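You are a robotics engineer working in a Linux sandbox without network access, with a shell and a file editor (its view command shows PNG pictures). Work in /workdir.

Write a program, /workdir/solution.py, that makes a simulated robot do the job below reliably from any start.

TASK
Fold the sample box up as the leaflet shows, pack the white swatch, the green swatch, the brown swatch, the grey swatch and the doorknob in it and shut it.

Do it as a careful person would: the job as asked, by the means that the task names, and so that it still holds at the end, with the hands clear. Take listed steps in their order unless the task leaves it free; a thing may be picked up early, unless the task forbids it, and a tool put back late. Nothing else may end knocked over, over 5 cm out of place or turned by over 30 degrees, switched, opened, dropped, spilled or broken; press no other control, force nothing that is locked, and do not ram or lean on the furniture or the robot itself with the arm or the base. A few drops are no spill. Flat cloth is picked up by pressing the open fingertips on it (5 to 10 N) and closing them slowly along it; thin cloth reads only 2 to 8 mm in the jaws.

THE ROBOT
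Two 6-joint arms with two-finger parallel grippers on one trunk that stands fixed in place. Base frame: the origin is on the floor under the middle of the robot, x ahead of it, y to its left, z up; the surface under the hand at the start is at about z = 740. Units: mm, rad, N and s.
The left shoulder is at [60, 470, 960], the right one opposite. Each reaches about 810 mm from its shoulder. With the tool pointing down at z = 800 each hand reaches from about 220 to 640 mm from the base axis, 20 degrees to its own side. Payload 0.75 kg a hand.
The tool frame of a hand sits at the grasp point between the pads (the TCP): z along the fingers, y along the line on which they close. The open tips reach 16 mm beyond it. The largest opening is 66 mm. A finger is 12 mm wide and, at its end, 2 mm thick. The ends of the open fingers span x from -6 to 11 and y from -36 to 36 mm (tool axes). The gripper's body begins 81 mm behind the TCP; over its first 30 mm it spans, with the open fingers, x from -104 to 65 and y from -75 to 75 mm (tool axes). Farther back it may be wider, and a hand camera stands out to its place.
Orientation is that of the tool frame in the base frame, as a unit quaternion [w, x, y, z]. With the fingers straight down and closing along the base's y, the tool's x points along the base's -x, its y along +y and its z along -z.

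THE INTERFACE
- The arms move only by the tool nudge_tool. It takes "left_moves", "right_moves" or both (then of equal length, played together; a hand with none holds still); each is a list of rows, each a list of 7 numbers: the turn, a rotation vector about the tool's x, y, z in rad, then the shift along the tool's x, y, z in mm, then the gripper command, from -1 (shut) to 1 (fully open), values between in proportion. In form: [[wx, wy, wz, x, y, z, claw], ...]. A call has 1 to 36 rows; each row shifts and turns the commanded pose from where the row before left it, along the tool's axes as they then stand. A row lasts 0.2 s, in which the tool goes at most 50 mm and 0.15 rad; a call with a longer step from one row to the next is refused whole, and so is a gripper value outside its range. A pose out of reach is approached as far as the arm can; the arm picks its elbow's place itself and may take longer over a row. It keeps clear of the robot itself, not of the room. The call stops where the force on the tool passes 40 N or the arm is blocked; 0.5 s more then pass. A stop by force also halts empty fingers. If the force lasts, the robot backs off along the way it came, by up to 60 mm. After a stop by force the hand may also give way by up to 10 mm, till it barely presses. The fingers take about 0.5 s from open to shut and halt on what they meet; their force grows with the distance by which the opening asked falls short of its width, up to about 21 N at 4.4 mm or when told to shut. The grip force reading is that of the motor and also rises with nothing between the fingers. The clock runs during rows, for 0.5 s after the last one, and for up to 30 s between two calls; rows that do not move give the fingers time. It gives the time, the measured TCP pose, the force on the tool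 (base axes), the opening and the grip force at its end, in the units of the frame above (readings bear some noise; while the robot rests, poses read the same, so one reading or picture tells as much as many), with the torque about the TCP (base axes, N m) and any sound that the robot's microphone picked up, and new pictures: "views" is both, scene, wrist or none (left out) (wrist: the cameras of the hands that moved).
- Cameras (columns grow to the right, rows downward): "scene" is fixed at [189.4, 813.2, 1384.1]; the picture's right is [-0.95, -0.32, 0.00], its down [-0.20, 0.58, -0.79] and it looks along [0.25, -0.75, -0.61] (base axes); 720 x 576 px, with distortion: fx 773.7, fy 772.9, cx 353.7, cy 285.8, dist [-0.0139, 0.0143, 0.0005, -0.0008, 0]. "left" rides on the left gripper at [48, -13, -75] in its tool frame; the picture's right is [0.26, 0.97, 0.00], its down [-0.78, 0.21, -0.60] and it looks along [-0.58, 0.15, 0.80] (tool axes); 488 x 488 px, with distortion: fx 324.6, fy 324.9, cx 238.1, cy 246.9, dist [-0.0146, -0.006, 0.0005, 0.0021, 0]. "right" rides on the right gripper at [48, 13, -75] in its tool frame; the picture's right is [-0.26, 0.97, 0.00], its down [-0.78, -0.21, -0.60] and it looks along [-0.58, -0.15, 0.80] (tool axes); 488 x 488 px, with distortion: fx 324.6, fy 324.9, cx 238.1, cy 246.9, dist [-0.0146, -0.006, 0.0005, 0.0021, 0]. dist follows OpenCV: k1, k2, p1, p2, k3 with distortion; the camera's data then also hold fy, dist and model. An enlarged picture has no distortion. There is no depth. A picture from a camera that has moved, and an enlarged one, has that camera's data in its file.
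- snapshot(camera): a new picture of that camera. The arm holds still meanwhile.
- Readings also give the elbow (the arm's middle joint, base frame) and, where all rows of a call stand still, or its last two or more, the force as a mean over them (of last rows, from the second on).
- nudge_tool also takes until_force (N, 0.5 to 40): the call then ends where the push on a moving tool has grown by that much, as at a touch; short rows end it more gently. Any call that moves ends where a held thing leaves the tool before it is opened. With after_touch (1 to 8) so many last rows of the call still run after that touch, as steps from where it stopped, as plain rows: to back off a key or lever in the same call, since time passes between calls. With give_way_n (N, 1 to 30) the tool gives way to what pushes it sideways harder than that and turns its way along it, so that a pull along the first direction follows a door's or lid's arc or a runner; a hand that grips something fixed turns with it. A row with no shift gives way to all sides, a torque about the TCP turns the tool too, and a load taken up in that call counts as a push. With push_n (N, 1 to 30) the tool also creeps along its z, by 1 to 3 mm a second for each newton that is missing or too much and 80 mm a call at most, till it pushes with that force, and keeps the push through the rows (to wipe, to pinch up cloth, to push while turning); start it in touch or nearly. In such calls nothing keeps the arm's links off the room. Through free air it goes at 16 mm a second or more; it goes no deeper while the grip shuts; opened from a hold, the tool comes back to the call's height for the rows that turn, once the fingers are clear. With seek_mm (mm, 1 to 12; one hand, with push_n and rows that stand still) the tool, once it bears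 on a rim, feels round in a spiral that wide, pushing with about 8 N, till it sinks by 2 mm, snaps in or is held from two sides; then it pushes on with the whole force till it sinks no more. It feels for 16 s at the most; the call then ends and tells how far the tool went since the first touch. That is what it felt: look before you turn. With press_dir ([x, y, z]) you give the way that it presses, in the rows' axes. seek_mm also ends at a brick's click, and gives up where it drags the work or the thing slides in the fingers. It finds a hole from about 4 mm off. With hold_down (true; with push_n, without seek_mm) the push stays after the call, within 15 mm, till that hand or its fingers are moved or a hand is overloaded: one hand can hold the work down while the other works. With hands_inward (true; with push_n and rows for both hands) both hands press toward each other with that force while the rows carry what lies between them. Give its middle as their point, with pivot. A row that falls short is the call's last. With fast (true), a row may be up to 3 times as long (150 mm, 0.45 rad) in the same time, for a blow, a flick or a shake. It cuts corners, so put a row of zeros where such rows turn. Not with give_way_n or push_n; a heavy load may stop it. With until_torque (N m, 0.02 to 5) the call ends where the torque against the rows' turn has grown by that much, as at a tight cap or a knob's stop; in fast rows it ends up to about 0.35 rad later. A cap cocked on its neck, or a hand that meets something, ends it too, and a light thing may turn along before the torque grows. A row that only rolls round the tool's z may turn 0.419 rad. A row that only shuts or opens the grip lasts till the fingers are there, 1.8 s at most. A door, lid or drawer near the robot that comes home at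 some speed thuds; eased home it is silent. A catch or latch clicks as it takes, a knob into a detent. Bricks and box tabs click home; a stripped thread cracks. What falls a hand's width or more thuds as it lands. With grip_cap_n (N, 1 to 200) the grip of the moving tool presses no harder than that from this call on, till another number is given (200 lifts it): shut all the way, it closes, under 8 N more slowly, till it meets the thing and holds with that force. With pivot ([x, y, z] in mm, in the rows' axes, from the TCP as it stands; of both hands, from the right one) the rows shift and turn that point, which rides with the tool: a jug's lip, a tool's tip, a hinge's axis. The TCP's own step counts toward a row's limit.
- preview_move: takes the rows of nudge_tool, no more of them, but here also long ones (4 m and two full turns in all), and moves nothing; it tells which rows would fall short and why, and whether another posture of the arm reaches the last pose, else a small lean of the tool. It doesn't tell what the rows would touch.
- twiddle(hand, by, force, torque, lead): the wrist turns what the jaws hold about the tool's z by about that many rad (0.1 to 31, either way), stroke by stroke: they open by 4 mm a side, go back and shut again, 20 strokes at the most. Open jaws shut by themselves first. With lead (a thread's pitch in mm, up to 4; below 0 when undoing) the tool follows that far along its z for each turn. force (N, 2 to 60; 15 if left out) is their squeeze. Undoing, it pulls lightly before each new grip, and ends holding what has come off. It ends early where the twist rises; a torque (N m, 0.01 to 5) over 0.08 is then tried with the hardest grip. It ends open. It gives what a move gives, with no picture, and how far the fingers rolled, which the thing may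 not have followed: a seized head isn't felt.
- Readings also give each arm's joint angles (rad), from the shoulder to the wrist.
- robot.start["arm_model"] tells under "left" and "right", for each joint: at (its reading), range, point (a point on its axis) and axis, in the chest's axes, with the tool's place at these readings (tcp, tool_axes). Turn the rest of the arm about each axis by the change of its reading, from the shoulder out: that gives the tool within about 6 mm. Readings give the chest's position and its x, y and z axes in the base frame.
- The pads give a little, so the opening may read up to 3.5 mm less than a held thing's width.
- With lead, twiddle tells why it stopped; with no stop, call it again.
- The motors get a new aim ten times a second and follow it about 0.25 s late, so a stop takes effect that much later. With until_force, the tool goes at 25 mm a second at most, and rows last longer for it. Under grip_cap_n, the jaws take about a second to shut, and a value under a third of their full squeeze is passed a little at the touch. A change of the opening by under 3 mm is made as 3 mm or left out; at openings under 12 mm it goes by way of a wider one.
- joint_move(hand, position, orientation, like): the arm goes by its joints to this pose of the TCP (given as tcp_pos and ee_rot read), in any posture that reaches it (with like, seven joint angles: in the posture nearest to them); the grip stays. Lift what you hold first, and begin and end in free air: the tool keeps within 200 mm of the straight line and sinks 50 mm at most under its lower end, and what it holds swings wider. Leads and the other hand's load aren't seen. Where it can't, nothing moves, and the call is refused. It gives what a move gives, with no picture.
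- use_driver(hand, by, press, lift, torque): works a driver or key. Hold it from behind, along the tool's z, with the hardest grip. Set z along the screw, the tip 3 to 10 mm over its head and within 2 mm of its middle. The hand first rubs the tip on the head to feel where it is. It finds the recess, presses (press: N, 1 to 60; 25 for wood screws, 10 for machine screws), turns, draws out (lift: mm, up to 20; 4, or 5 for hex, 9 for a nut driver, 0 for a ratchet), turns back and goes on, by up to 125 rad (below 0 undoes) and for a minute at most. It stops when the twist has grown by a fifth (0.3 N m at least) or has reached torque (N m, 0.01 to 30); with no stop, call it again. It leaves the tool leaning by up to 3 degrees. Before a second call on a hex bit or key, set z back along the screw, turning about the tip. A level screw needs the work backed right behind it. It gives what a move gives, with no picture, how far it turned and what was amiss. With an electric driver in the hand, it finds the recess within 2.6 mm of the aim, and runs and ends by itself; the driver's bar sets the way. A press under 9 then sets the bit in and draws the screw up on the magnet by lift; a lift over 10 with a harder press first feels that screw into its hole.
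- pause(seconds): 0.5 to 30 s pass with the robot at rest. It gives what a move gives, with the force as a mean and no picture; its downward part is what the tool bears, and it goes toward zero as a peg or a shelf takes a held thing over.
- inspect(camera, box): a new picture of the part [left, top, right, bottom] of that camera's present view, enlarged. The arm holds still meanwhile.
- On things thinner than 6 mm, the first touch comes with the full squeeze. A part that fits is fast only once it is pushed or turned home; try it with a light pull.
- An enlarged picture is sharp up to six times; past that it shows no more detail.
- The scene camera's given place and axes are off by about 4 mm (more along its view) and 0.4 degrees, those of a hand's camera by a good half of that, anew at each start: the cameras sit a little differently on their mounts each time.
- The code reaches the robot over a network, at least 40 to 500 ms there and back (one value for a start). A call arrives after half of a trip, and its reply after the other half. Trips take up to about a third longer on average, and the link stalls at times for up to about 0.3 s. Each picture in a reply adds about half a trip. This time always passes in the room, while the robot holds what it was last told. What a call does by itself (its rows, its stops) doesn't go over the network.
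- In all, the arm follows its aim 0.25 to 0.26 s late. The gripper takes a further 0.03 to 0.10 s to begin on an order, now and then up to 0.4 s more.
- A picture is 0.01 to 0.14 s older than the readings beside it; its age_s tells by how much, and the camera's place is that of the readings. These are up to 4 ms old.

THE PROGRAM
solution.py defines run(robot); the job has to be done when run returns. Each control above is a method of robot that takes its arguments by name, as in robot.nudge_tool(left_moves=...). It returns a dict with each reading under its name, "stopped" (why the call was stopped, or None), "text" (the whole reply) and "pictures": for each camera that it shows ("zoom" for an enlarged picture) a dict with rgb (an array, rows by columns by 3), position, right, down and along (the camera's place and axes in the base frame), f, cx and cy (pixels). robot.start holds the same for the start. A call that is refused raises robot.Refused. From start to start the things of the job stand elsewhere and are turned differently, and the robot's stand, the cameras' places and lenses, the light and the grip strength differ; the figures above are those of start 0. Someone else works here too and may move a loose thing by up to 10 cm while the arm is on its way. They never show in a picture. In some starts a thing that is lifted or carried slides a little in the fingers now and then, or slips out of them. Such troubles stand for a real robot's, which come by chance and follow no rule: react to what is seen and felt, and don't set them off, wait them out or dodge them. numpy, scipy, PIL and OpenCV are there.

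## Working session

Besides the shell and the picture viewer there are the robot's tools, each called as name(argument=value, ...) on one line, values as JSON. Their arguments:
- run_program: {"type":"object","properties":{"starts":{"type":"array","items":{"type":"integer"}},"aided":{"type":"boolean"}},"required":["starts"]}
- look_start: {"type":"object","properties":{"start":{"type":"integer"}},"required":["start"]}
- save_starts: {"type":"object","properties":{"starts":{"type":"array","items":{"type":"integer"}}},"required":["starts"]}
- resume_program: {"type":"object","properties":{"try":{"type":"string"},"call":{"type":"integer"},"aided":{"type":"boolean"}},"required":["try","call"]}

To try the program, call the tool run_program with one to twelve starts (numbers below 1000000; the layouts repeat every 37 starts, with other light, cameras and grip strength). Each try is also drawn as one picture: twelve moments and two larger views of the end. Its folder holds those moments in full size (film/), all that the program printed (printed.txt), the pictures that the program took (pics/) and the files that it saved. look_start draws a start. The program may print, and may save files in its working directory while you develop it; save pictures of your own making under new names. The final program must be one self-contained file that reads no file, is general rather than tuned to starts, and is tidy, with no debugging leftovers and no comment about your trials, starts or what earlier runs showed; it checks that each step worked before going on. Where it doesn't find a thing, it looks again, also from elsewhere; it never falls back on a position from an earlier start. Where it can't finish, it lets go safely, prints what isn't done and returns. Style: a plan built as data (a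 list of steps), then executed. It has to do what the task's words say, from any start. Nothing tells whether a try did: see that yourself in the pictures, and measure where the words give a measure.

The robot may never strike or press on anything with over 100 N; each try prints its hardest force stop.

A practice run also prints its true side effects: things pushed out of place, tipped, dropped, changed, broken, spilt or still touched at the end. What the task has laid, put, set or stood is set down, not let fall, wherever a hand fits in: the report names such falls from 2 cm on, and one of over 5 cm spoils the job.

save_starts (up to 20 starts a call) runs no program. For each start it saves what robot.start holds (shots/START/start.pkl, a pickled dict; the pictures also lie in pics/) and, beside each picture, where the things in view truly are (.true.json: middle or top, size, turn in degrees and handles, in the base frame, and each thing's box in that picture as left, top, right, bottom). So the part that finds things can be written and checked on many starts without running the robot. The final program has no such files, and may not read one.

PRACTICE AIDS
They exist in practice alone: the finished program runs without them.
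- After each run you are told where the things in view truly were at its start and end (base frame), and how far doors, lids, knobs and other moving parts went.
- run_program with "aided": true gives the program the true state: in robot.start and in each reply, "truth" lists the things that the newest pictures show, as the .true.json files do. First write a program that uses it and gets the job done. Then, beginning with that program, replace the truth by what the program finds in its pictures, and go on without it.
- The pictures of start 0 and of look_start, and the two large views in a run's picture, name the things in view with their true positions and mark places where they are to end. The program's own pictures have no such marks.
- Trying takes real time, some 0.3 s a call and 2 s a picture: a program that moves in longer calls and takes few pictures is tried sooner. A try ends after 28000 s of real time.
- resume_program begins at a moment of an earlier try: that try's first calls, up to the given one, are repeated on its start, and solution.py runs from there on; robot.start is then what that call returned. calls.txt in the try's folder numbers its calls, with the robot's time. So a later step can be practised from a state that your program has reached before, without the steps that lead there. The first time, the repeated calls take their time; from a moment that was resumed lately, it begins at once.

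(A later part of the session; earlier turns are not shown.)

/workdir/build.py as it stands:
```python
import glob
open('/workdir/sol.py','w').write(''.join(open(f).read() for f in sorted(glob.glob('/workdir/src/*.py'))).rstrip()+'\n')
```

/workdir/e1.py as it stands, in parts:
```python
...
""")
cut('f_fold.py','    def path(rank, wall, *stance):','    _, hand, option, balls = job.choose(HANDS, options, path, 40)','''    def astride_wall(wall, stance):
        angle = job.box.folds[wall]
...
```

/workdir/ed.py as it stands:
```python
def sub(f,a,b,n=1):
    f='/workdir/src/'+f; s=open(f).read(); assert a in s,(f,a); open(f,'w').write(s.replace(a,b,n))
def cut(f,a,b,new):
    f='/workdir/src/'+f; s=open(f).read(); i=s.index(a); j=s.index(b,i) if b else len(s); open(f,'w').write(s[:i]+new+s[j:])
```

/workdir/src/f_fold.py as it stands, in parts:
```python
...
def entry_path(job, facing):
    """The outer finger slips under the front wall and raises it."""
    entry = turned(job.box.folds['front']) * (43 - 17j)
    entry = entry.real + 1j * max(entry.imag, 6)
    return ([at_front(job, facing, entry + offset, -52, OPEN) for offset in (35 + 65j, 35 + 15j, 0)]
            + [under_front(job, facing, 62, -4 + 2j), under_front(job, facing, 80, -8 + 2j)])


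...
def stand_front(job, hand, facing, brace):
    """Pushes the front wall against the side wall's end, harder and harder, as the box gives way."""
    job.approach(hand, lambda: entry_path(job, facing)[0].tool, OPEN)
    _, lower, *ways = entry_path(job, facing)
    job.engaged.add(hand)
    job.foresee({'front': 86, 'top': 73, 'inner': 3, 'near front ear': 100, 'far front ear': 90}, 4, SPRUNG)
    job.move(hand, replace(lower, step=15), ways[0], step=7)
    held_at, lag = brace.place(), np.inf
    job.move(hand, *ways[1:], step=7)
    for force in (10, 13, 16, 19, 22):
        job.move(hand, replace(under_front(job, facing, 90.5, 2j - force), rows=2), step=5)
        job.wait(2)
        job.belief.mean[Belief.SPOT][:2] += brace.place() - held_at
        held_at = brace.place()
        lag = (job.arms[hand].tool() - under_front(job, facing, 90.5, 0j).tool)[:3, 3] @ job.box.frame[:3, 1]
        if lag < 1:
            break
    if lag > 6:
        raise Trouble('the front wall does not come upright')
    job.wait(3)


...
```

```bash
cd /workdir && cat harness.py dry2.py dryall.sh dev.sh lg.sh fine.txt; cat solution.py
```

```text
"""dev hooks round sol.py: logging against truth, recording, resume"""
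import sol,pickle,copy,time,os,glob,sys,traceback
from sol import *
np.set_printoptions(precision=1,suppress=True,linewidth=200)
TRUE={'right side':'near side','left side':'far side','right front ear':'near front ear','left front ear':'far front ear','right back ear':'near back ear','left back ear':'far back ear','front wall':'front','wall top':'top','inner wall':'inner','back wall':'back','lid':'lid','right lid wing':'near wing','left lid wing':'far wing','lid flap':'tuck'}
SH={'near side':'nS','far side':'fS','near front ear':'nFE','far front ear':'fFE','near back ear':'nBE','far back ear':'fBE','front':'F','top':'T','inner':'I','back':'B','lid':'L','near wing':'nW','far wing':'fW','tuck':'LF'}
class Spy:
    def __init__(s,robot): s.robot,s.start,s.Refused,s.truth,s.fresh,s.calls,s.clock=robot,robot.start,robot.Refused,{},{},0,robot.start['clock']; s.note(robot.start)
    def note(s,r):
        s.fresh={t['name']:t for t in r.get('truth',[])}; s.truth.update(s.fresh); s.last=r; s.clock=r.get('clock',s.clock)
        if r.get('stopped'): log('   ! stop:',r['stopped'][:110])
        for l in r['text'].split('\n'):
            if l.startswith('heard'): log('   !',l[:90])
    def __getattr__(s,n):
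        def call(**k):
            try: r=getattr(s.robot,n)(**k)
            except s.Refused as e: log('   ! refused',e); raise
            s.calls+=1; s.note(r); return r
        return call
    def spot(s):
        b=s.truth.get('sample box'); return None if b is None else np.array([*b['centre'][:2],(b['yaw']%360-180)*DEG])
    def folds(s,fresh=True):
        T=s.fresh if fresh else s.truth; return {n:T['sample box '+k]['now'] for k,n in TRUE.items() if 'sample box '+k in T}
    def brief(s,fresh=True):
        b=s.spot(); return '' if b is None else 'box(%.0f,%.0f,%.0f,t%s) '%(b[0],b[1],b[2]/DEG,s.truth['sample box']['tilt'])+' '.join('%s=%.0f'%(SH[n],a) for n,a in s.folds(fresh).items() if abs(a)>1.5)
    def thing(s,n):
        t=s.truth.get(n); return '' if t is None else '%s(%.0f,%.0f,%.0f y%s t%s)%s'%(n[:5],*t['centre'],t.get('yaw'),t.get('tilt'),'' if n in s.fresh else '?')
LOG=[]; SPY=[None]; REC=[]
def log(*a):
    LOG.append(' '.join(str(x) for x in a))
    with open('log.txt','a') as f: f.write(LOG[-1]+'\n')
def lean_shot(sh):
    c=copy.copy(sh); c.rgb=cv2.imencode('.png',np.clip(sh.rgb+.5,0,255).astype('u1'))[1]; c.redness=cv2.imencode('.png',np.isnan(sh.redness).astype('u1'))[1]; return c
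def fat_shot(c):
    sh=copy.copy(c); rgb,m=(c.rgb,c.redness) if c.rgb.ndim==3 else (cv2.imdecode(c.rgb,1),cv2.imdecode(c.redness,0)>0)
    sh.rgb=rgb.astype('f4'); soft=cv2.GaussianBlur(sh.rgb,(0,0),.8); sh.redness=(soft[...,0]-soft[...,1])/(soft.sum(-1)+20); sh.redness[m]=np.nan; return sh
def relink(B):
    for h,a in B.arms.items(): a.error=B.mean[B.SLOT[h]]
    return B
def record(kind,belief,shot,extra=None):
    os.makedirs('rec',exist_ok=True); spy=SPY[0]
    pickle.dump(dict(kind=kind,belief=belief,shot=lean_shot(shot),truth=dict(spy.truth),fresh=list(spy.fresh),extra=extra,call=spy.calls),open('rec/%03d.pkl'%len(REC),'wb')); REC.append(kind); return len(REC)-1
def where(depth=2):
    f=sys._getframe(depth); out=[]
    while f and len(out)<2:
        if f.f_code.co_filename.endswith('sol.py'): out.append('%s:%d'%(f.f_code.co_name,f.f_lineno))
        f=f.f_back
    return '<'.join(out)
see0,fit0,move0,wait0,choose0,things0,confirm0,init0,carry_out0,cc0=Belief.see,Belief.fit,Rig.move,Rig.wait,Rig.choose,Sighting.things,Sighting.confirm,Sighting.__init__,sol.carry_out,sol.choose_carry; FITS=[]
def fit(s,*a): FITS.append(fit0(s,*a)); return FITS[-1]
def see(s,shot,guesses=(),search=None):
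    spy=SPY[0]
    if spy is None: return see0(s,shot,guesses,search)
    k=record('see',s,shot,(guesses,search)); FITS.clear(); ok=see0(s,shot,guesses,search); f=max(FITS,key=lambda f:f.cover); b=s.box(); t=spy.spot()
    bad=' '.join('%s %.0f/%.0f~%.0f'%(SH[n],b.folds[n],a,s.spread(s.FOLD[n])) for n,a in spy.folds().items() if abs(a-b.folds[n])>2.5)
    if t is None: bad='belief(%s) '%(b.spot*[1,1,1/DEG]).round()+' '.join('%s=%.0f'%(SH[n],a) for n,a in b.folds.items() if abs(a)>2)
    log('    see#%d %s %s n%d w%d%s'%(k,shot.name[0],{True:'ok',False:'NO',None:'none'}[ok],f.matched,f.wrong,' GUESS' if f.guess.any() else ''),'' if t is None else (b.spot-t)*[1,1,1/DEG],bad); return ok
LASTB=['']; FINE=open('/workdir/fine.txt').read().split()
def status(s,hand):
    spy=SPY[0]; a=s.arms[hand]; F=inverse(s.box.frame); tip=place(F@a.tool(),[TIP_CENTRE,0,TIP]); err=tip-place(F@a.goal(),[TIP_CENTRE,0,TIP]); b=spy.brief(); show=b!=LASTB[0]; LASTB[0]=b
    return '%s c%d tip%s e%s w%.1f f%s %s %s'%(hand[0],spy.calls,tip.round(),err.round(),s.width(hand),np.round(s.reply[hand+'_ft_force']),b if show else '',spy.thing(CUR[0]) if CUR[0] in THINGS else '')
def move(s,hand,*ways,**k):
    if SPY[0] is None: return move0(s,hand,*ways,**k)
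    if sys._getframe(1).f_code.co_name in FINE and len(ways)>1:
        for w in ways: move0(s,hand,w,**{**k,'hold':0}); log('     .',status(s,hand),status(s,OTHER[hand]).split(' f[')[0])
        return
    try: move0(s,hand,*ways,**k)
    finally: log('  ',where(),status(s,hand))
def wait(s,t):
    wait0(s,t)
    if SPY[0]: b=SPY[0].brief(); log('   wait',t,'c%d'%SPY[0].calls,'w%.1f %.1f'%(s.width('left'),s.width('right')),b if b!=LASTB[0] else ''); LASTB[0]=b
def choose(s,*a,**k):
    c=choose0(s,*a,**k)
    if SPY[0] and 'choose_carry' not in where(): log('   choice',where(),c.hand[0],tuple(x if isinstance(x,str) else round(float(x)) for x in c.option),'c%.0f'%c.cost)
    return c
def choose_carry(job,name,goals,into):
    r=cc0(job,name,goals,into)
    if SPY[0]: log('   carry',name,r[0],tuple(int(x) for x in r[1]),(np.array(r[2])*[1,1,1/DEG]).round())
    return r
def init(s,belief,shot,in_box=False): init0(s,belief,shot,in_box); s.belief=belief
def told(t):
    tr=SPY[0].truth.get(t.name); d=t.spot[:2] if tr is None else t.spot[:2]-tr['centre'][:2]
    return '%s%s s%.2f d%s%s'%(t.name[:5],'(box)' if t.in_box else '',t.score,d.round(1),'' if tr is None or t.name==KNOB else ' y%.0f'%wrap(t.spot[2]/DEG-tr['yaw'],180))
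def things(s,*a):
    r=things0(s,*a)
    if SPY[0]: log('    things#%d %s'%(record('things',s.belief,s.shot,(s.in_box,a)),s.shot.name[0]),'; '.join(map(told,r.values())))
    return r
def confirm(s,name,spot):
    r=confirm0(s,name,spot)
    if SPY[0]: log('    confirm#%d %s'%(record('confirm',s.belief,s.shot,(s.in_box,name,spot)),s.shot.name[0]),told(r) if r else 'NOT '+name+' %s'%spot[:2].round()+SPY[0].thing(name))
    return r
CUR=['']; STOP=[99]; BASE=[0]; LIMIT=[99]; TROUBLES=[]
def carry_out(job,step):
    spy=SPY[0]; i=[x.title for x in PLAN].index(step.title); CUR[0]=step.arguments[0] if step.arguments else ''
    os.makedirs('state',exist_ok=True); r,rep=job.robot,job.reply; job.robot=None; job.reply={k:v for k,v in rep.items() if k!='pictures'}
    pickle.dump(dict(job=job,i=i,calls=spy.calls,truth=spy.truth),open('state/%02d_%.1f_%.1f.pkl'%(i,spy.clock,rep['left_tcp_pos'][0]),'wb')); job.robot,job.reply=r,rep
    if i>=STOP[0]: raise SystemExit
    log('== %d %s t%.0f c%d'%(i,step.title,spy.clock,spy.calls),spy.brief(False))
    return carry_out0(job,step)
def say(*a):
    e=sys.exc_info()[1]; msg=' '.join(map(str,a)); log('!!!',msg,'<'.join('%s:%d'%(f.name,f.lineno) for f in traceback.extract_tb(e.__traceback__)[::-1] if f.filename.endswith('sol.py')) if e else '', 'c%d'%SPY[0].calls); print(msg[:150])
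    TROUBLES.append(msg)
    if len(TROUBLES)>LIMIT[0]: raise SystemExit
Belief.see,Belief.fit,Rig.move,Rig.wait,Rig.choose,Sighting.things,Sighting.confirm,Sighting.__init__,sol.carry_out,sol.choose_carry,sol.print=see,fit,move,wait,choose,things,confirm,init,carry_out,choose_carry,say
def go(robot,stop=99,limit=99):
    """the whole plan, or from the step whose saved state matches robot.start"""
    spy=SPY[0]=Spy(robot); STOP[0]=stop; LIMIT[0]=limit; t0=time.time(); open('sol_used.py','w').write(open('/workdir/sol.py').read())
    try:
        if spy.clock<1: sol.run(spy)
        else:
            def miss(f): _,t,x=map(float,os.path.basename(f)[:-4].split('_')); return abs(t-spy.clock)/10+abs(x-robot.start['left_tcp_pos'][0])
            f=min(sorted(glob.glob('/workdir/runs/*/state/*.pkl')),key=miss); log('resuming',f,miss(f)); d=pickle.load(open(f,'rb'))
            job=d['job']; relink(job.belief); job.robot=spy; spy.calls=d['calls']; spy.truth={**d['truth'],**spy.truth}
            Job.__init__=lambda s,r:s.__dict__.update(job.__dict__); sol.PLAN=PLAN[d['i']:]; sol.run(spy)
    except SystemExit: pass
    except Exception: log(traceback.format_exc()); print(traceback.format_exc()[-200:])
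    log('== end t%.0f c%d real %.0f'%(spy.clock,spy.calls,time.time()-t0),spy.brief(False),*[spy.thing(n) for n in THINGS])
"""kinematic dry run of the whole plan with a perfect robot"""
import sys,time,traceback
from dbg import *
import sol
class Robot:
    class Refused(Exception): pass
    def __init__(s,st): s.start=st
class Dry(Job):
    def __init__(s,n,verbose):
        st,tr=start(n); super().__init__(Robot(st)); s.v=verbose; s.t=0; s.fake=2; s.worst={}
        b=tr['sample box']; s.belief.mean[Belief.SPOT]=*b['centre'][:2],(b['yaw']%360-180)*DEG; s.belief.gauged=True
        rs=np.random.RandomState(n)
        for a in s.arms.values():
            a.error[:6]=rs.randn(6)*Arm.SPREAD[:6]*.8; a.q=a.target=a.joints(HOME[a.hand])
        s.true={k:Thing(k,np.r_[tr[k]['centre'][:2],tr[k]['yaw']*DEG] if k in tr else np.array([330,-400,0.]),1,False) for k in THINGS}
        y=b['centre'][1]; s.bare=(TABLE_SPOTS[:,1]<y+600)&(TABLE_SPOTS[:,1]>y-705)&(TABLE_SPOTS[:,0]>b['centre'][0]-200)
    def width(s,h): w=s.arms[h].width; return w if w>0 else s.fake
    def wait(s,t): s.t+=t
    def move(s,hand,*ways,step=30,hold=1,free=False,grip=200):
        a=s.arms[hand]; plan=a.schedule([as_way(w) for w in ways],step); s.t+=.2*(len(plan)+hold)+.8; ob=s.body(OTHER[hand])
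        for q,w,f in plan[::2]+plan[-1:]:
            B=body(a,a.tool(q),q,max(w,0))
            for k,g in (('room',room(B,700)),('arm',gap(B,ob)),('thing',gap(B,s.others(s.cur)))): s.worst[k]=min(s.worst.get(k,99),g)
        a.q=a.target=plan[-1][0]; a.width,a.force=plan[-1][1:]
    def shot(s,n): return None
    def look(s,h): return True
    def find_box(s): [s.park(h) for h in HANDS]
    def locate(s,*n): s.things.update({k:s.true[k] for k in n if k not in s.things})
    def notice(s,sh): pass
    def confirm(s,hand,name,spot,in_box): s.true[name]=s.things[name]=Thing(name,np.array(spot),1,in_box)
    def choose(s,*a,**k):
        c=super().choose(*a,**k)
        if s.v and s.cur is None: s.notes.append('%s%s c%.0f'%(c.hand[0],tuple(x if isinstance(x,str) else round(float(x)) for x in c.option),c.cost))
        return c
cc=sol.choose_carry
def choose_carry(job,name,goals,into):
    r=cc(job,name,goals,into); job.notes.append('%s %s -> %s'%(r[0][0],tuple(int(x) for x in r[1]),(np.array(r[2])*[1,1,1/DEG]).round())); return r
sol.choose_carry=choose_carry
def dry(n,verbose,upto=99):
    j=Dry(n,verbose); t0=time.time()
    for st in PLAN[1:upto]:
        j.worst={}; j.notes=[]; j.cur=None; j.fake=2; t=j.t; c0=time.time()
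        try:
            if st.done and st.done(j,st.arguments[0]): continue
            if st.station: bring_box(j,st.station)
            if st.action in (make_way,pack): j.cur=st.arguments[0]; j.fake=30 if j.cur==KNOB else 49
            st.action(j,*st.arguments)
        except Trouble as e:
            print(n,'FAIL',st.title,e,[f.name for f in traceback.extract_tb(e.__traceback__)][1:],j.notes); 
            if st.action not in (make_way,pack): return
        w=j.worst; bad=w and (w['room']<-9 or w['arm']<5 or w['thing']<0)
        if (verbose and j.t>t) or bad: print(n,st.title[:28],'%.0fs cpu%.1f'%(j.t-t,time.time()-c0),{k:round(v) for k,v in w.items() if v<20},'; '.join(j.notes))
    print(n,'total %.0f s, cpu %.0f'%(j.t,time.time()-t0))
if __name__=='__main__':
    v=sys.argv[1]=='v'
    for n in sys.argv[3:]: dry(int(n),v,int(sys.argv[2]))
export OMP_NUM_THREADS=1 OPENBLAS_NUM_THREADS=1
python3 dry2.py ${1:-q} ${2:-99} $(seq 0 18) > /tmp/dryA.txt 2>&1 &
python3 dry2.py ${1:-q} ${2:-99} $(seq 19 36) > /tmp/dryB.txt 2>&1; wait; cat /tmp/dryA.txt /tmp/dryB.txt
# usage: dev.sh stop limit
python3 build.py && cat > solution.py <<F
import sys; sys.path.insert(0,'/workdir')
from harness import go
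def run(robot): go(robot,${1:-99},${2:-99})
F
# lg.sh run_start step [maxlines]
awk -v s="$2" '/^== /{p=($2==s)} p' runs/$1*/log.txt | sed 's/\. / /g; s/\.\]/]/g; s/  */ /g; s/\[ /[/g' | head -${3:-400} | cut -c1-${4:-210}
roll_front
import sys; sys.path.insert(0,'/workdir')
from harness import go
def run(robot): go(robot,15,0)
```

```bash
cd /workdir && sed -i 's/j.fake=2; t=j.t/j.fake=8; t=j.t/' dry2.py && echo "roll_front stand_front follow" > fine.txt && bash dev.sh 15 0 && time bash dryall.sh q
```

```text
0 total 1238 s, cpu 5
1 total 1310 s, cpu 5
2 total 1251 s, cpu 5
3 raise the back wall and the  58s cpu0.2 {'thing': -3} 
3 total 1242 s, cpu 5
4 total 1227 s, cpu 5
5 total 1256 s, cpu 5
6 pack the doorknob 27s cpu0.2 {'room': -26, 'thing': 7} r (20, -30, 0, 0) -> [400. -58. 330.]
6 total 1226 s, cpu 5
7 total 1219 s, cpu 4
8 total 1254 s, cpu 5
9 total 1280 s, cpu 5
10 total 1211 s, cpu 4
11 total 1238 s, cpu 5
12 total 1228 s, cpu 4
13 total 1213 s, cpu 4
14 total 1247 s, cpu 4
15 total 1264 s, cpu 5
16 total 1275 s, cpu 5
17 total 1235 s, cpu 4
18 total 1262 s, cpu 4
19 total 1298 s, cpu 5
20 total 1222 s, cpu 4
21 total 1226 s, cpu 4
22 total 1237 s, cpu 5
23 total 1257 s, cpu 5
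24 total 1260 s, cpu 5
25 total 1254 s, cpu 5
26 total 1218 s, cpu 4
27 total 1267 s, cpu 5
28 total 1219 s, cpu 4
29 total 1268 s, cpu 5
30 total 1261 s, cpu 5
31 total 1222 s, cpu 4
32 total 1271 s, cpu 5
33 total 1278 s, cpu 5
34 total 1202 s, cpu 4
35 total 1304 s, cpu 5
36 total 1218 s, cpu 4
real	1m27.367s
user	2m49.963s
sys	0m0.315s
```

resume_program(try="063_start5", call=321, aided=true)

```text
start 5: the program ran to its end; ended at 794 s after 91 calls; force stops 0; side effects: none; picture: runs/067_start5/film.png
truly, at the start (base frame, mm): sample box middle [357.0, 118.0, 741.0], turned -178.0 degrees; white swatch middle [325.0, 518.0, 749.0], turned 135.0 degrees; sample box inside top [357.0, 117.0, 743.0], turned -178.0 degrees; green swatch middle [339.0, 406.0, 749.0], turned -78.0 degrees; brown swatch middle [530.0, 363.0, 749.0], turned -118.0 degrees; grey swatch middle [374.0, -381.0, 749.0], turned 57.0 degrees; doorknob middle [305.0, -473.0, 751.0], turned -180.0 degrees; sample box lid middle [365.0, -111.0, 741.0], turned to 0.0 degrees (shut 90.0, open 0.0); sample box back wall middle [361.0, 1.0, 741.0], turned to -0.0 degrees (shut 90.0, open 0.0); sample box right lid wing middle [243.0, -119.0, 741.0], turned to 0.0 degrees (shut 90.0, open 0.0); sample box left lid wing middle [487.0, -110.0, 741.0], turned to 0.0 degrees (shut 90.0, open 0.0); sample box lid flap middle [369.0, -218.0, 741.0], turned to 0.0 degrees (shut 90.0, open 0.0); sample box left back ear middle [493.0, 6.0, 741.0], turned to 0.0 degrees (shut 90.0, open 0.0); sample box inner wall middle [351.0, 293.0, 741.0], turned to -0.0 degrees (shut 90.0, open 0.0); sample box wall top middle [352.0, 264.0, 741.0], turned to -0.0 degrees (shut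 90.0, open 0.0); sample box right side middle [225.0, 113.0, 741.0], turned to 0.0 degrees (shut 90.0, open 0.0)
truly, at the end (base frame, mm): sample box middle [383.0, 43.0, 742.0], turned 180.0 degrees; white swatch middle [325.0, 518.0, 749.0], turned 135.0 degrees; sample box inside top [383.0, 41.0, 743.0], turned 180.0 degrees; green swatch middle [400.0, 416.0, 749.0], turned 179.0 degrees; brown swatch middle [506.0, 432.0, 749.0], turned -135.0 degrees; grey swatch middle [415.0, -445.0, 749.0], turned 44.0 degrees; doorknob middle [305.0, -473.0, 751.0], turned -180.0 degrees; sample box wall top middle [383.0, 131.0, 793.0], turned to 90.0 degrees (shut 90.0, open 0.0); sample box left back ear middle [461.0, -45.0, 767.0], turned to 90.2 degrees (shut 90.0, open 0.0); sample box left side middle [489.0, 43.0, 767.0], turned to 89.2 degrees (shut 90.0, open 0.0); sample box inner wall middle [383.0, 128.0, 767.0], turned to 89.2 degrees (shut 90.0, open 0.0); sample box front wall middle [383.0, 135.0, 767.0], turned to 89.4 degrees (shut 90.0, open 0.0); sample box back wall middle [382.0, -74.0, 741.0], turned to -0.0 degrees (shut 90.0, open 0.0); sample box right back ear middle [304.0, -45.0, 767.0], turned to 90.6 degrees (shut 90.0, open 0.0); sample box right side middle [276.0, 43.0, 767.0], turned to 89.2 degrees (shut 90.0, open 0.0); sample box lid middle [382.0, -186.0, 741.0], turned to -0.0 degrees (shut 90.0, open 0.0)
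truly, parts that move: sample box lid turns from 90 (shut) to 0 (open) degrees: 0 at the start, 0 to 0 on the way, -0 at the end; sample box back wall turns from 90 (shut) to 0 (open) degrees: -0 at the start, -0 to 0.1 on the way, -0 at the end; sample box right lid wing turns from 90 (shut) to 0 (open) degrees: 0 at the start, 0 to 0.2 on the way, 0.2 at the end; sample box left lid wing turns from 90 (shut) to 0 (open) degrees: 0 at the start, 0 to 0.3 on the way, 0.3 at the end; sample box lid flap turns from 90 (shut) to 0 (open) degrees: 0 at the start, 0 to 0 on the way, 0 at the end; sample box left back ear turns from 90 (shut) to 0 (open) degrees: 0 at the start, 0 to 90.3 on the way, 90.2 at the end; sample box inner wall turns from 90 (shut) to 0 (open) degrees: -0 at the start, -0 to 108.9 on the way, 89.2 at the end; sample box wall top turns from 90 (shut) to 0 (open) degrees: -0 at the start, -0 to 98.4 on the way, 90 at the end
```

```bash
cd /workdir && bash lg.sh 067_start5 14 200 230
```

```text
== 14 raise the front wall and lock it over the ears t624 c321 box(399,75,0,t0) nS=77 fS=78 nFE=76 fFE=77 nBE=91 fBE=90 T=60
 choice slide:1269<bring_box:1288 l (0, 'far side', -60, -20, 1) c5
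 travel:1067<approach:1160 l c323 tip[110 56 84] e[-1 1 -3] w43.0 f[-11 5 2] box(399,75,0,t0) nS=77 fS=78 nFE=76 fFE=77 T=60 
 see#0 l ok n57 w0 [6.2 -0.4 0.3] 
 pinch:1225<slide:1273 l c325 tip[111 57 24] e[-0 2 -2] w43.0 f[-11 7 3] 
 pinch:1226<slide:1273 l c326 tip[112 54 28] e[1 -1 1] w2.1 f[10 -5 -0] box(400,75,0,t0) nS=77 fS=79 nFE=76 fFE=77 T=60 
 slide:1275<bring_box:1288 l c327 tip[97 35 29] e[1 -1 1] w2.1 f[15 -7 -0] box(386,55,0,t0) nS=77 fS=79 nFE=76 fFE=77 T=60 
 slide:1277<bring_box:1288 l c328 tip[113 53 91] e[2 -3 4] w32.7 f[10 -4 -4] box(386,55,0,t0) nS=77 fS=78 nFE=76 fFE=77 T=60 
 see#1 l ok n62 w0 [5.9 -1.2 0.3] 
 choice roll_front:1630<carry_out:2115 l (-1,) c0
 choice roll_front:1631<carry_out:2115 l (-1,) c0
 choice __init__:1490<roll_front:1633 r (6, 20, 30, -1) c17
 travel:1067<park:1071 l c330 tip[-104 321 224] e[-0 -2 -0] w32.7 f[5 -4 1] box(386,55,0,t0) nFE=76 fFE=77 T=60 
 travel:1067<approach:1160 r c331 tip[103 -16 79] e[-1 -0 0] w65.8 f[-11 -12 3] box(386,55,0,t0) nS=77 fS=78 nFE=76 fFE=77 T=60 
 see#2 r ok n32 w0 [5.4 -1.6 -0 ] 
 land:981<__init__:1492 r c333 tip[101 -15 22] e[-3 0 -1] w65.8 f[-0 -1 3] box(386,55,0,t0) nS=77 fS=78 fFE=77 fBE=90 T=60 
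 land:982<__init__:1492 r c334 tip[105 -14 11] e[1 2 3] w65.8 f[-11 -10 5] 
 press:978<land:983 r c335 tip[104 -14 10] e[-0 -0 -1] w65.3 f[0 -2 12] 
 press:978<land:985 r c336 tip[104 -15 10] e[-0 -0 -0] w65.1 f[1 1 18] 
 hold:1503<roll_front:1634 r c337 tip[93 -15 9] e[2 -1 0] w39.6 f[11 11 11] box(387,55,0,t0) nS=77 fS=86 fFE=77 fBE=90 T=60 
 travel:1067<approach:1160 l c338 tip[-29 179 72] e[1 -0 1] w42.8 f[-5 3 4] box(387,55,0,t0) nS=77 fS=86 nFE=76 fFE=77 fBE=90 T=60 
 see#3 l ok n39 w0 [6 -0.7 0 ] 
 pinch:1225<lift_front:1566 l c340 tip[-29 157 31] e[1 -2 1] w42.8 f[-4 2 3] 
 pinch:1226<lift_front:1566 l c341 tip[-32 158 30] e[-2 -0 -0] w2.1 f[-2 -0 2] box(387,55,0,t0) nS=77 fS=86 nFE=76 fFE=77 fBE=90 T=59 
 lift_front:1568<roll_front:1636 l c342 tip[-32 92 73] e[-2 5 -3] w2.1 f[-10 16 1] box(386,54,0,t0) nS=75 fS=86 nFE=81 fFE=86 fBE=90 F=64 T=65 
 wait 5 c343 w2.1 40.0 box(386,53,0,t0) nS=75 fS=86 nFE=81 fFE=86 fBE=90 F=64 T=65
 lift_front:1571<roll_front:1636 l c344 tip[-30 118 142] e[-0 1 0] w43.0 f[1 -0 -4] box(386,53,0,t0) nS=75 fS=86 nFE=77 fFE=80 fBE=90 F=35 T=59 
 see#4 l ok n37 w0 [5.1 0.6 0.2] nS 77/75~3 fFE 76/80~6
 hold:1503<roll_front:1637 r c346 tip[92 -16 9] e[2 -2 -0] w39.6 f[-5 -8 24] box(386,53,0,t0) nS=75 fS=86 nFE=77 fFE=80 fBE=90 F=34 T=59 
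 travel:1067<approach:1160 l c347 tip[40 152 104] e[0 1 0] w66.0 f[1 0 4] 
 see#5 l ok n61 w0 [4.4 -1.8 0.4] nS 77/75~3 fFE 76/80~6
 l c349 tip[41 150 55] e[1 -1 2] w66.0 f[-6 3 6] box(386,53,0,t0) nS=75 fS=86 nFE=77 fFE=77 fBE=90 F=22 T=75 I=2 r c349 tip[93 -14 9] e[2 -2 -0] w39.6
 l c350 tip[41 117 37] e[1 0 0] w66.0 f[-6 3 4] box(386,53,0,t0) nS=75 fS=86 nFE=77 fFE=77 fBE=90 F=26 T=60 r c350 tip[93 -14 9] e[2 -2 -0] w39.6
 l c351 tip[41 94 65] e[1 -0 -1] w66.0 f[0 2 -9] box(386,53,0,t0) nS=73 fS=86 nFE=80 fFE=86 fBE=90 F=63 T=60 r c351 tip[93 -14 9] e[2 -2 -0] w39.8
 l c352 tip[40 81 76] e[0 -2 4] w66.0 f[-7 8 4] box(386,53,0,t0) nS=73 fS=86 nFE=100 fFE=89 fBE=90 F=86 T=56 r c352 tip[93 -14 9] e[2 -2 -0] w39.8
 stand_front:1587<roll_front:1638 l c353 tip[43 77 76] e[3 2 4] w66.0 f[-9 13 5] box(386,53,0,t0) nS=74 fS=86 nFE=106 fFE=97 fBE=90 F=91 T=54 
 wait 2 c354 w66.0 39.8 
 stand_front:1587<roll_front:1638 l c355 tip[43 77 76] e[3 2 3] w66.0 f[-4 14 2] box(386,53,0,t0) nS=74 fS=86 nFE=106 fFE=98 fBE=90 F=91 T=54 
 wait 2 c356 w66.0 39.8 box(386,53,0,t0) nS=74 fS=86 nFE=107 fFE=102 fBE=90 F=91 T=54
 stand_front:1587<roll_front:1638 l c357 tip[43 77 76] e[3 2 4] w66.0 f[-0 14 -3] box(386,53,0,t0) nS=74 fS=86 nFE=107 fFE=106 fBE=90 F=91 T=54 
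 wait 2 c358 w66.0 40.0 box(386,53,0,t0) nS=74 fS=86 nFE=108 fFE=110 fBE=90 F=91 T=54
 stand_front:1587<roll_front:1638 l c359 tip[44 77 76] e[4 2 4] w66.0 f[-1 13 -5] box(386,53,0,t0) nS=74 fS=86 nFE=108 fFE=116 fBE=90 F=92 T=54 
 wait 2 c360 w66.0 40.5 box(386,52,0,t0) nS=74 fS=85 nFE=108 fFE=121 fBE=90 F=92 T=54
 stand_front:1587<roll_front:1638 l c361 tip[43 75 78] e[3 -1 5] w66.0 f[0 14 -3] box(386,52,0,t0) nS=75 fS=84 nFE=111 fFE=148 fBE=90 F=94 T=54 
 wait 2 c362 w66.0 40.7 box(386,52,0,t0) nS=75 fS=84 nFE=111 fFE=149 fBE=90 F=94 T=54
 wait 3 c363 w66.0 40.7 box(386,52,0,t0) nS=75 fS=84 nFE=112 fFE=149 fBE=90 F=94 T=54
 l c364 tip[43 76 64] e[3 -2 7] w43.0 f[-0 8 -2] box(386,51,1,t0) nS=75 fS=84 nFE=111 fFE=146 fBE=90 F=94 T=54 r c364 tip[93 -15 9] e[3 -4 -0] w40.7
 l c365 tip[40 76 51] e[0 1 -3] w45.5 f[-2 8 5] box(386,51,1,t0) nS=81 fS=86 nFE=113 fFE=99 fBE=90 F=91 T=72 I=3 r c365 tip[92 -15 9] e[2 -4 -0] w39.6
 hold:1503<roll_front:1640 r c366 tip[92 -15 9] e[2 -4 -0] w38.9 f[7 3 24] box(386,51,1,t0) nS=82 fS=87 nFE=114 fFE=97 fBE=90 F=91 T=73 I=4 
 wait 3 c367 w44.9 38.6 
 release:1510<roll_front:1642 r c368 tip[104 -16 10] e[-1 -5 -1] w66.0 f[-11 -13 17] box(385,50,0,t0) nS=82 fS=87 nFE=114 fFE=97 fBE=90 F=91 T=74 I=4 
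 leave:992<release:1511 r c369 tip[106 -17 91] e[2 -1 1] w65.5 f[0 0 -5] box(381,44,0,t0) nS=83 fS=87 nFE=112 fFE=96 fBE=90 F=89 T=76 I=4 
 choice __init__:1490<roll_front:1644 r (6, -35, 0, 1) c1
 travel:1067<approach:1160 r c370 tip[-104 -34 77] e[0 1 1] w65.5 f[7 13 -4] box(381,43,0,t0) nS=83 fS=87 nFE=112 fFE=96 fBE=90 F=89 T=76 I=4 
 see#6 r ok n34 w0 [4.8 0.5 0.6] nFE 100/112~5 fFE 90/96~5 nBE 94/91~6 F 86/89~5 T 73/76~5
 travel:1067<approach:1166 r c372 tip[-104 -35 77] e[0 0 1] w65.5 f[7 13 -4] box(381,43,0,t0) nS=83 fS=87 nFE=112 fFE=96 nBE=91 F=89 T=76 I=4 
 land:981<__init__:1492 r c373 tip[-104 -36 19] e[-0 -1 -1] w65.5 f[1 1 3] box(381,43,0,t0) nS=83 fS=87 nFE=111 fFE=96 nBE=91 F=89 T=76 I=4 
 land:982<__init__:1492 r c374 tip[-105 -37 8] e[-1 -2 3] w65.1 f[-3 -7 8] box(381,43,0,t0) nS=83 fS=87 nFE=112 fFE=96 nBE=91 F=89 T=76 I=4 
 press:978<land:983 r c375 tip[-105 -37 8] e[0 -0 -0] w65.1 f[0 -1 12] box(381,43,0,t0) nS=83 fS=87 nFE=111 fFE=96 nBE=91 F=89 T=76 I=4 
 press:978<land:985 r c376 tip[-105 -37 8] e[0 -0 -0] w64.6 f[2 3 18] box(381,43,0,t0) nS=83 fS=87 nFE=112 fFE=96 nBE=91 F=89 T=76 I=4 
 hold:1503<roll_front:1647 r c377 tip[-92 -37 6] e[-2 -0 -0] w36.8 f[-6 -8 19] box(381,43,0,t0) nS=88 fS=87 nFE=90 fFE=96 nBE=91 F=89 T=76 I=4 
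 l c378 tip[40 74 43] e[-0 1 -1] w44.2 f[-6 6 6] box(381,43,0,t0) nS=89 fS=90 nFE=93 fFE=97 nBE=91 F=91 T=91 I=8 r c378 tip[-92 -37 6] e[-2 -0 -0] w36.6
 l c379 tip[41 72 37] e[1 -1 1] w41.4 f[-6 6 9] box(381,43,0,t0) nS=90 fS=92 nFE=93 fFE=96 nBE=91 F=91 T=97 I=16 r c379 tip[-91 -37 6] e[-2 -0 -0] w36.6
 ! stop: stopped in row 2 (left hand): the held thing left the tool; the commanded pose is now the measured one
 l c382 tip[37 74 22] e[-3 -1 -8] w36.1 f[-1 2 6] box(381,43,0,t0) nS=90 fS=91 nFE=90 fFE=91 nBE=91 F=90 T=98 I=40 r c382 tip[-92 -37 6] e[-2 -0 -0] w36.8
 ! stop: stopped in row 2 (left hand): the held thing left the tool; the commanded pose is now the measured one
 l c385 tip[37 77 18] e[-3 -1 -6] w28.8 f[2 -3 6] box(381,43,0,t0) nS=90 fS=91 nFE=90 fFE=90 nBE=91 F=90 T=98 I=53 r c385 tip[-92 -37 6] e[-2 -0 -0] w37.0
 l c386 tip[37 77 15] e[-3 -2 -2] w28.8 f[-7 8 6] box(381,43,0,t0) nS=90 fS=91 nFE=90 fFE=90 nBE=91 F=90 T=98 I=55 r c386 tip[-92 -37 6] e[-2 -0 -0] w37.0
 release:1510<roll_front:1650 r c387 tip[-105 -37 8] e[-0 -0 -0] w65.5 f[4 8 7] 
 leave:992<release:1511 r c388 tip[-107 -38 86] e[-1 -1 -2] w66.0 f[1 1 -4] 
 choice hold_down:1243<roll_front:1651 r (3, 40, 20, -150) c10
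 travel:1067<approach:1160 r c389 tip[20 -21 74] e[-0 -1 -2] w0.0 f[6 8 -3] box(381,43,0,t0) fS=91 nFE=90 fFE=90 nBE=91 fBE=90 F=90 T=98 I=55 
 see#7 r ok n35 w1 [6.3 -0.8 0.5] nBE 95/91~6 I 50/55~2
 land:981<hold_down:1245 r c391 tip[20 -19 20] e[0 1 -1] w0.0 f[-6 -5 5] 
 land:982<hold_down:1245 r c392 tip[20 -18 8] e[-0 2 2] w0.0 f[-6 -5 7] 
 press:978<land:983 r c393 tip[20 -18 7] e[0 -0 -0] w0.0 f[2 -0 12] 
 press:978<land:985 r c394 tip[20 -18 7] e[0 -0 -0] w0.0 f[1 0 27] 
 squeeze_tabs:1608<roll_front:1652 l c395 tip[38 78 6] e[-2 -1 -1] w30.1 f[-10 12 12] box(381,43,0,t0) fS=91 nFE=90 fFE=90 nBE=91 fBE=90 F=90 T=98 I=58 
 squeeze_tabs:1613<roll_front:1652 l c396 tip[38 80 5] e[-2 -2 -0] w24.8 f[6 -8 -4] box(381,43,0,t0) fS=90 nFE=90 fFE=90 nBE=91 fBE=90 F=89 T=91 I=71 
 wait 3 c397 w19.8 0.0 box(381,43,0,t0) fS=90 nFE=90 fFE=90 nBE=91 fBE=90 F=89 T=79 I=89
 squeeze_tabs:1613<roll_front:1652 l c398 tip[38 84 5] e[-2 1 -0] w17.5 f[-2 0 -12] box(382,43,0,t0) fS=89 nFE=90 fFE=90 nBE=91 fBE=90 F=89 T=75 I=95 
 wait 3 c399 w8.5 0.0 box(382,43,0,t0) fS=88 nFE=90 fFE=90 nBE=91 fBE=90 F=90 T=71 I=109
 squeeze_tabs:1618<roll_front:1652 l c400 tip[40 88 6] e[-0 -0 2] w8.5 f[0 -1 21] box(382,43,0,t0) fS=88 nFE=90 fFE=90 nBE=91 fBE=90 F=90 T=74 I=106 
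 roll_front:1654<carry_out:2115 l c401 tip[45 87 8] e[5 -1 5] w40.5 f[3 -2 -2] box(382,42,0,t0) fS=89 nFE=90 fFE=90 nBE=91 fBE=90 F=90 T=79 I=100 
 ! heard: click, click
 leave:992<roll_front:1655 l c402 tip[45 89 87] e[-1 1 -2] w40.5 f[1 -1 -5] box(382,42,0,t0) nS=89 fS=89 fFE=90 nBE=91 fBE=90 F=90 T=80 I=99 
 see#8 l ok n23 w0 [6.1 -0.2 -0.2] nBE 95/91~6 T 90/80~2 I 90/99~2
 roll_front:1664<carry_out:2115 l c404 tip[38 87 76] e[-2 -1 -4] w0.0 f[-0 1 3] box(382,42,0,t0) nS=89 fS=89 nFE=90 fFE=90 nBE=91 fBE=90 F=90 T=80 I=99 
 land:981<roll_front:1665 l c405 tip[38 87 66] e[-2 -1 -3] w0.0 f[-0 -1 3] 
 land:982<roll_front:1665 l c406 tip[37 89 57] e[-3 1 2] w0.0 f[2 -1 11] 
 press:978<land:983 l c407 tip[37 89 57] e[-0 1 0] w0.0 f[2 -1 13] 
 press:978<land:985 l c408 tip[37 89 57] e[0 -0 -0] w0.0 f[6 -5 28] box(382,42,0,t0) nS=89 fS=89 nFE=90 fFE=90 nBE=91 fBE=90 F=90 T=85 I=94 
 wait 3 c409 w0.0 0.0 box(382,42,0,t0) nS=89 fS=89 nFE=90 fFE=90 nBE=91 fBE=90 F=90 T=90 I=89
 leave:992<roll_front:1667 l c410 tip[34 89 125] e[-3 -0 -1] w0.0 f[1 0 -5] box(382,42,0,t0) nS=89 fS=89 nFE=90 fFE=90 nBE=91 fBE=90 F=89 T=90 I=89 
 leave:992<roll_front:1668 r c411 tip[20 -19 87] e[0 -0 -0] w0.0 f[1 2 -6] box(383,43,0,t0) nS=89 fS=89 nFE=90 fFE=90 nBE=91 fBE=90 F=89 T=90 I=89 
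 see#9 l ok n21 w0 [4.6 -0.7 -0.1] nBE 95/91~6
```

```bash
cd /workdir && python3 - <<'E'
from ed import *
sub('f_fold.py',"(35 + 65j, 35 + 15j, 0)","(35 + 65j, 35 + 27j, 0)")
sub('f_fold.py',"        if lag < 1:\n","        if lag < 3:\n")
E
: > fine.txt; bash dev.sh 99 4
```

```text
(no output)
```

run_program(starts=[100,101,102,103,104,105,106,107,108,109,110,111], aided=true)

```text
start 100: the program ran to its end; ended at 1577 s after 725 calls; force stops 0; side effects: none; picture: runs/068_start100/film.png
truly, at the start (base frame, mm): sample box middle [470.0, 2.0, 741.0], turned 177.0 degrees; white swatch middle [401.0, 412.0, 749.0], turned 4.0 degrees; sample box inside top [470.0, 1.0, 743.0], turned 177.0 degrees; green swatch middle [537.0, 314.0, 749.0], turned 179.0 degrees; brown swatch middle [669.0, 314.0, 749.0], turned -28.0 degrees; grey swatch middle [565.0, -524.0, 749.0], turned 175.0 degrees; doorknob middle [631.0, -397.0, 751.0], turned 133.0 degrees; sample box right back ear middle [332.0, -107.0, 741.0], turned to 0.0 degrees (shut 90.0, open 0.0); sample box right front ear middle [345.0, 127.0, 741.0], turned to -0.0 degrees (shut 90.0, open 0.0); sample box right lid wing middle [335.0, -223.0, 741.0], turned to 0.0 degrees (shut 90.0, open 0.0); sample box right side middle [338.0, 10.0, 741.0], turned to 0.0 degrees (shut 90.0, open 0.0); sample box back wall middle [464.0, -115.0, 741.0], turned to -0.0 degrees (shut 90.0, open 0.0); sample box inner wall middle [480.0, 177.0, 741.0], turned to -0.0 degrees (shut 90.0, open 0.0); sample box wall top middle [479.0, 148.0, 741.0], turned to -0.0 degrees (shut 90.0, open 0.0); sample box front wall middle [477.0, 120.0, 741.0], turned to -0.0 degrees (shut 90.0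, open 0.0); sample box lid middle [457.0, -226.0, 741.0], turned to 0.0 degrees (shut 90.0, open 0.0)
truly, at the end (base frame, mm): sample box middle [406.0, -17.0, 741.0], turned 179.0 degrees; white swatch middle [452.0, 15.0, 752.0], turned -180.0 degrees; sample box inside top [406.0, -18.0, 743.0], turned 179.0 degrees; green swatch middle [357.0, 26.0, 752.0], turned 180.0 degrees; brown swatch middle [356.0, -55.0, 752.0], turned -91.0 degrees; grey swatch middle [431.0, -49.0, 752.0], turned -1.0 degrees; doorknob middle [564.0, -387.0, 751.0], turned 78.0 degrees; sample box right side middle [295.0, -15.0, 767.0], turned to 80.1 degrees (shut 90.0, open 0.0); sample box right back ear middle [322.0, -103.0, 772.0], turned to 90.8 degrees (shut 90.0, open 0.0); sample box right front ear middle [324.0, 80.0, 772.0], turned to 76.3 degrees (shut 90.0, open 0.0); sample box inner wall middle [407.0, 93.0, 794.0], turned to 57.0 degrees (shut 90.0, open 0.0); sample box back wall middle [404.0, -129.0, 756.0], turned to 34.2 degrees (shut 90.0, open 0.0); sample box front wall middle [407.0, 95.0, 758.0], turned to 40.0 degrees (shut 90.0, open 0.0); sample box lid flap middle [402.0, -291.0, 885.0], turned to 68.2 degrees (shut 90.0, open 0.0); sample box wall top middle [408.0, 114.0, 778.0], turned to 50.8 degrees (shut 90.0, open 0.0); sample box left lid wing middle [503.0, -217.0, 836.0], turned to 96.1 degrees (shut 90.0, open 0.0)
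truly, parts that move: sample box right back ear turns from 90 (shut) to 0 (open) degrees: 0 at the start, -5.1 to 155 on the way, 90.8 at the end; sample box right front ear turns from 90 (shut) to 0 (open) degrees: -0 at the start, -5.1 to 130.7 on the way, 76.3 at the end; sample box right lid wing turns from 90 (shut) to 0 (open) degrees: 0 at the start, 0 to 163.3 on the way, 95.6 at the end; sample box right side turns from 90 (shut) to 0 (open) degrees: 0 at the start, 0 to 137 on the way, 80.1 at the end; sample box back wall turns from 90 (shut) to 0 (open) degrees: -0 at the start, -0.6 to 35.8 on the way, 34.2 at the end; sample box inner wall turns from 90 (shut) to 0 (open) degrees: -0 at the start, -0 to 109.4 on the way, 57 at the end; sample box wall top turns from 90 (shut) to 0 (open) degrees: -0 at the start, -0.1 to 105.5 on the way, 50.8 at the end; sample box front wall turns from 90 (shut) to 0 (open) degrees: -0 at the start, -0.3 to 90.6 on the way, 40 at the end
Trying to see that the green swatch is out of the way: something slipped out of the left hand.
Trying to see that the green swatch is out of the way: the green swatch is not where it was.
Trying to raise the first side wall: the right arm cannot follow its path.
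Trying to pack the doorknob: there is no way to carry the doorknob.
Trying to pack the doorknob: there is no way to carry the doorknob.

start 101: the program ran to its end; ended at 1586 s after 810 calls; force stops 0; side effects: none; picture: runs/068_start101/film.png
truly, at the start (base frame, mm): sample box middle [382.0, 25.0, 741.0], turned 143.0 degrees; white swatch middle [284.0, 307.0, 749.0], turned 26.0 degrees; sample box inside top [381.0, 24.0, 743.0], turned 143.0 degrees; green swatch middle [305.0, 424.0, 749.0], turned 96.0 degrees; brown swatch middle [516.0, 312.0, 749.0], turned 167.0 degrees; grey swatch middle [359.0, -369.0, 749.0], turned 167.0 degrees; doorknob middle [324.0, -442.0, 751.0], turned 27.0 degrees; sample box right front ear middle [347.0, 198.0, 741.0], turned to -0.0 degrees (shut 90.0, open 0.0); sample box right side middle [276.0, 104.0, 741.0], turned to 0.0 degrees (shut 90.0, open 0.0); sample box front wall middle [452.0, 119.0, 741.0], turned to -0.0 degrees (shut 90.0, open 0.0); sample box wall top middle [470.0, 142.0, 741.0], turned to -0.0 degrees (shut 90.0, open 0.0); sample box inner wall middle [487.0, 165.0, 741.0], turned to -0.0 degrees (shut 90.0, open 0.0); sample box right back ear middle [207.0, 10.0, 741.0], turned to 0.0 degrees (shut 90.0, open 0.0); sample box back wall middle [312.0, -69.0, 741.0], turned to -0.0 degrees (shut 90.0, open 0.0); sample box lid middle [245.0, -159.0, 741.0], turned to 0.0 degrees (shut 90.0, open 0.0); sample box left back ear middle [419.0, -147.0, 741.0], turned to 0.0 degrees (shut 90.0, open 0.0)
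truly, at the end (base frame, mm): sample box middle [403.0, -4.0, 741.0], turned 180.0 degrees; sample box right back ear middle [324.0, -93.0, 767.0], turned to 89.4 degrees (shut 90.0, open 0.0); sample box back wall middle [403.0, -97.0, 767.0], turned to 87.5 degrees (shut 90.0, open 0.0); sample box right front ear middle [326.0, 84.0, 767.0], turned to 89.6 degrees (shut 90.0, open 0.0); sample box wall top middle [403.0, 84.0, 793.0], turned to 85.7 degrees (shut 90.0, open 0.0); sample box front wall middle [403.0, 87.0, 767.0], turned to 89.4 degrees (shut 90.0, open 0.0); sample box inner wall middle [403.0, 80.0, 768.0], turned to 93.5 degrees (shut 90.0, open 0.0); sample box lid flap middle [403.0, 76.0, 774.0], turned to 87.8 degrees (shut 90.0, open 0.0); sample box right lid wing middle [303.0, -8.0, 774.0], turned to 96.3 degrees (shut 90.0, open 0.0); sample box lid middle [403.0, -12.0, 794.0], turned to 91.7 degrees (shut 90.0, open 0.0); sample box right side middle [296.0, -4.0, 767.0], turned to 89.2 degrees (shut 90.0, open 0.0)
truly, parts that move: sample box right front ear turns from 90 (shut) to 0 (open) degrees: -0 at the start, -0.8 to 132.4 on the way, 89.6 at the end; sample box right side turns from 90 (shut) to 0 (open) degrees: 0 at the start, 0 to 132.4 on the way, 89.2 at the end; sample box front wall turns from 90 (shut) to 0 (open) degrees: -0 at the start, -0.1 to 90.5 on the way, 89.4 at the end; sample box wall top turns from 90 (shut) to 0 (open) degrees: -0 at the start, -0.1 to 109.3 on the way, 85.7 at the end; sample box inner wall turns from 90 (shut) to 0 (open) degrees: -0 at the start, -1.3 to 108.8 on the way, 93.5 at the end; sample box right back ear turns from 90 (shut) to 0 (open) degrees: 0 at the start, -0.8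 to 154.3 on the way, 89.4 at the end; sample box back wall turns from 90 (shut) to 0 (open) degrees: -0 at the start, -0.7 to 90.5 on the way, 87.5 at the end; sample box lid turns from 90 (shut) to 0 (open) degrees: 0 at the start, -0.9 to 91.7 on the way, 91.7 at the end
Trying to raise the front wall and lock it over the ears: the front wall has fallen back.
Trying to pack the grey swatch: the grey swatch is not where it was.
The box is folded, packed and shut.

start 102: the program ran to its end; ended at 876 s after 404 calls; force stops 0; side effects: sample box lid is still touched; picture: runs/068_start102/film.png
truly, at the start (base frame, mm): sample box middle [411.0, 44.0, 741.0], turned 169.0 degrees; white swatch middle [437.0, 360.0, 749.0], turned -92.0 degrees; sample box inside top [410.0, 42.0, 743.0], turned 169.0 degrees; green swatch middle [652.0, 267.0, 749.0], turned -168.0 degrees; brown swatch middle [291.0, 433.0, 749.0], turned 131.0 degrees; grey swatch middle [454.0, -484.0, 749.0], turned 45.0 degrees; doorknob middle [420.0, -374.0, 751.0], turned -57.0 degrees; sample box back wall middle [387.0, -71.0, 741.0], turned to -0.0 degrees (shut 90.0, open 0.0); sample box lid middle [365.0, -181.0, 741.0], turned to 0.0 degrees (shut 90.0, open 0.0); sample box right back ear middle [258.0, -45.0, 741.0], turned to 0.0 degrees (shut 90.0, open 0.0); sample box right lid wing middle [245.0, -160.0, 741.0], turned to 0.0 degrees (shut 90.0, open 0.0); sample box inner wall middle [445.0, 215.0, 741.0], turned to -0.0 degrees (shut 90.0, open 0.0); sample box wall top middle [439.0, 187.0, 741.0], turned to -0.0 degrees (shut 90.0, open 0.0); sample box left back ear middle [517.0, -97.0, 741.0], turned to 0.0 degrees (shut 90.0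, open 0.0); sample box right side middle [281.0, 70.0, 741.0], turned to 0.0 degrees (shut 90.0, open 0.0); sample box front wall middle [434.0, 159.0, 741.0], turned to -0.0 degrees (shut 90.0, open 0.0)
truly, at the end (base frame, mm): sample box middle [401.0, 70.0, 742.0], turned -170.0 degrees; white swatch middle [406.0, 431.0, 749.0], turned 179.0 degrees; green swatch middle [652.0, 267.0, 749.0], turned -168.0 degrees; brown swatch middle [291.0, 433.0, 749.0], turned 131.0 degrees; grey swatch middle [454.0, -484.0, 749.0], turned 45.0 degrees; doorknob middle [349.0, -430.0, 751.0], turned -63.0 degrees; sample box lid middle [441.0, -155.0, 741.0], turned to 0.0 degrees (shut 90.0, open 0.0); sample box left front ear middle [510.0, 209.0, 742.0], turned to 0.1 degrees (shut 90.0, open 0.0); sample box back wall middle [422.0, -45.0, 741.0], turned to -0.0 degrees (shut 90.0, open 0.0); sample box front wall middle [380.0, 186.0, 742.0], turned to 0.1 degrees (shut 90.0, open 0.0); sample box wall top middle [375.0, 214.0, 742.0], turned to 0.0 degrees (shut 90.0, open 0.0); sample box left lid wing middle [562.0, -137.0, 742.0], turned to 0.2 degrees (shut 90.0, open 0.0); sample box inner wall middle [370.0, 242.0, 742.0], turned to 0.0 degrees (shut 90.0, open 0.0); sample box left side middle [531.0, 94.0, 742.0], turned to 0.1 degrees (shut 90.0, open 0.0); sample box right lid wing middle [322.0, -180.0, 742.0], turned to 0.1 degrees (shut 90.0, open 0.0); sample box lid flap middle [461.0, -261.0, 741.0], turned to 0.0 degrees (shut 90.0, open 0.0)
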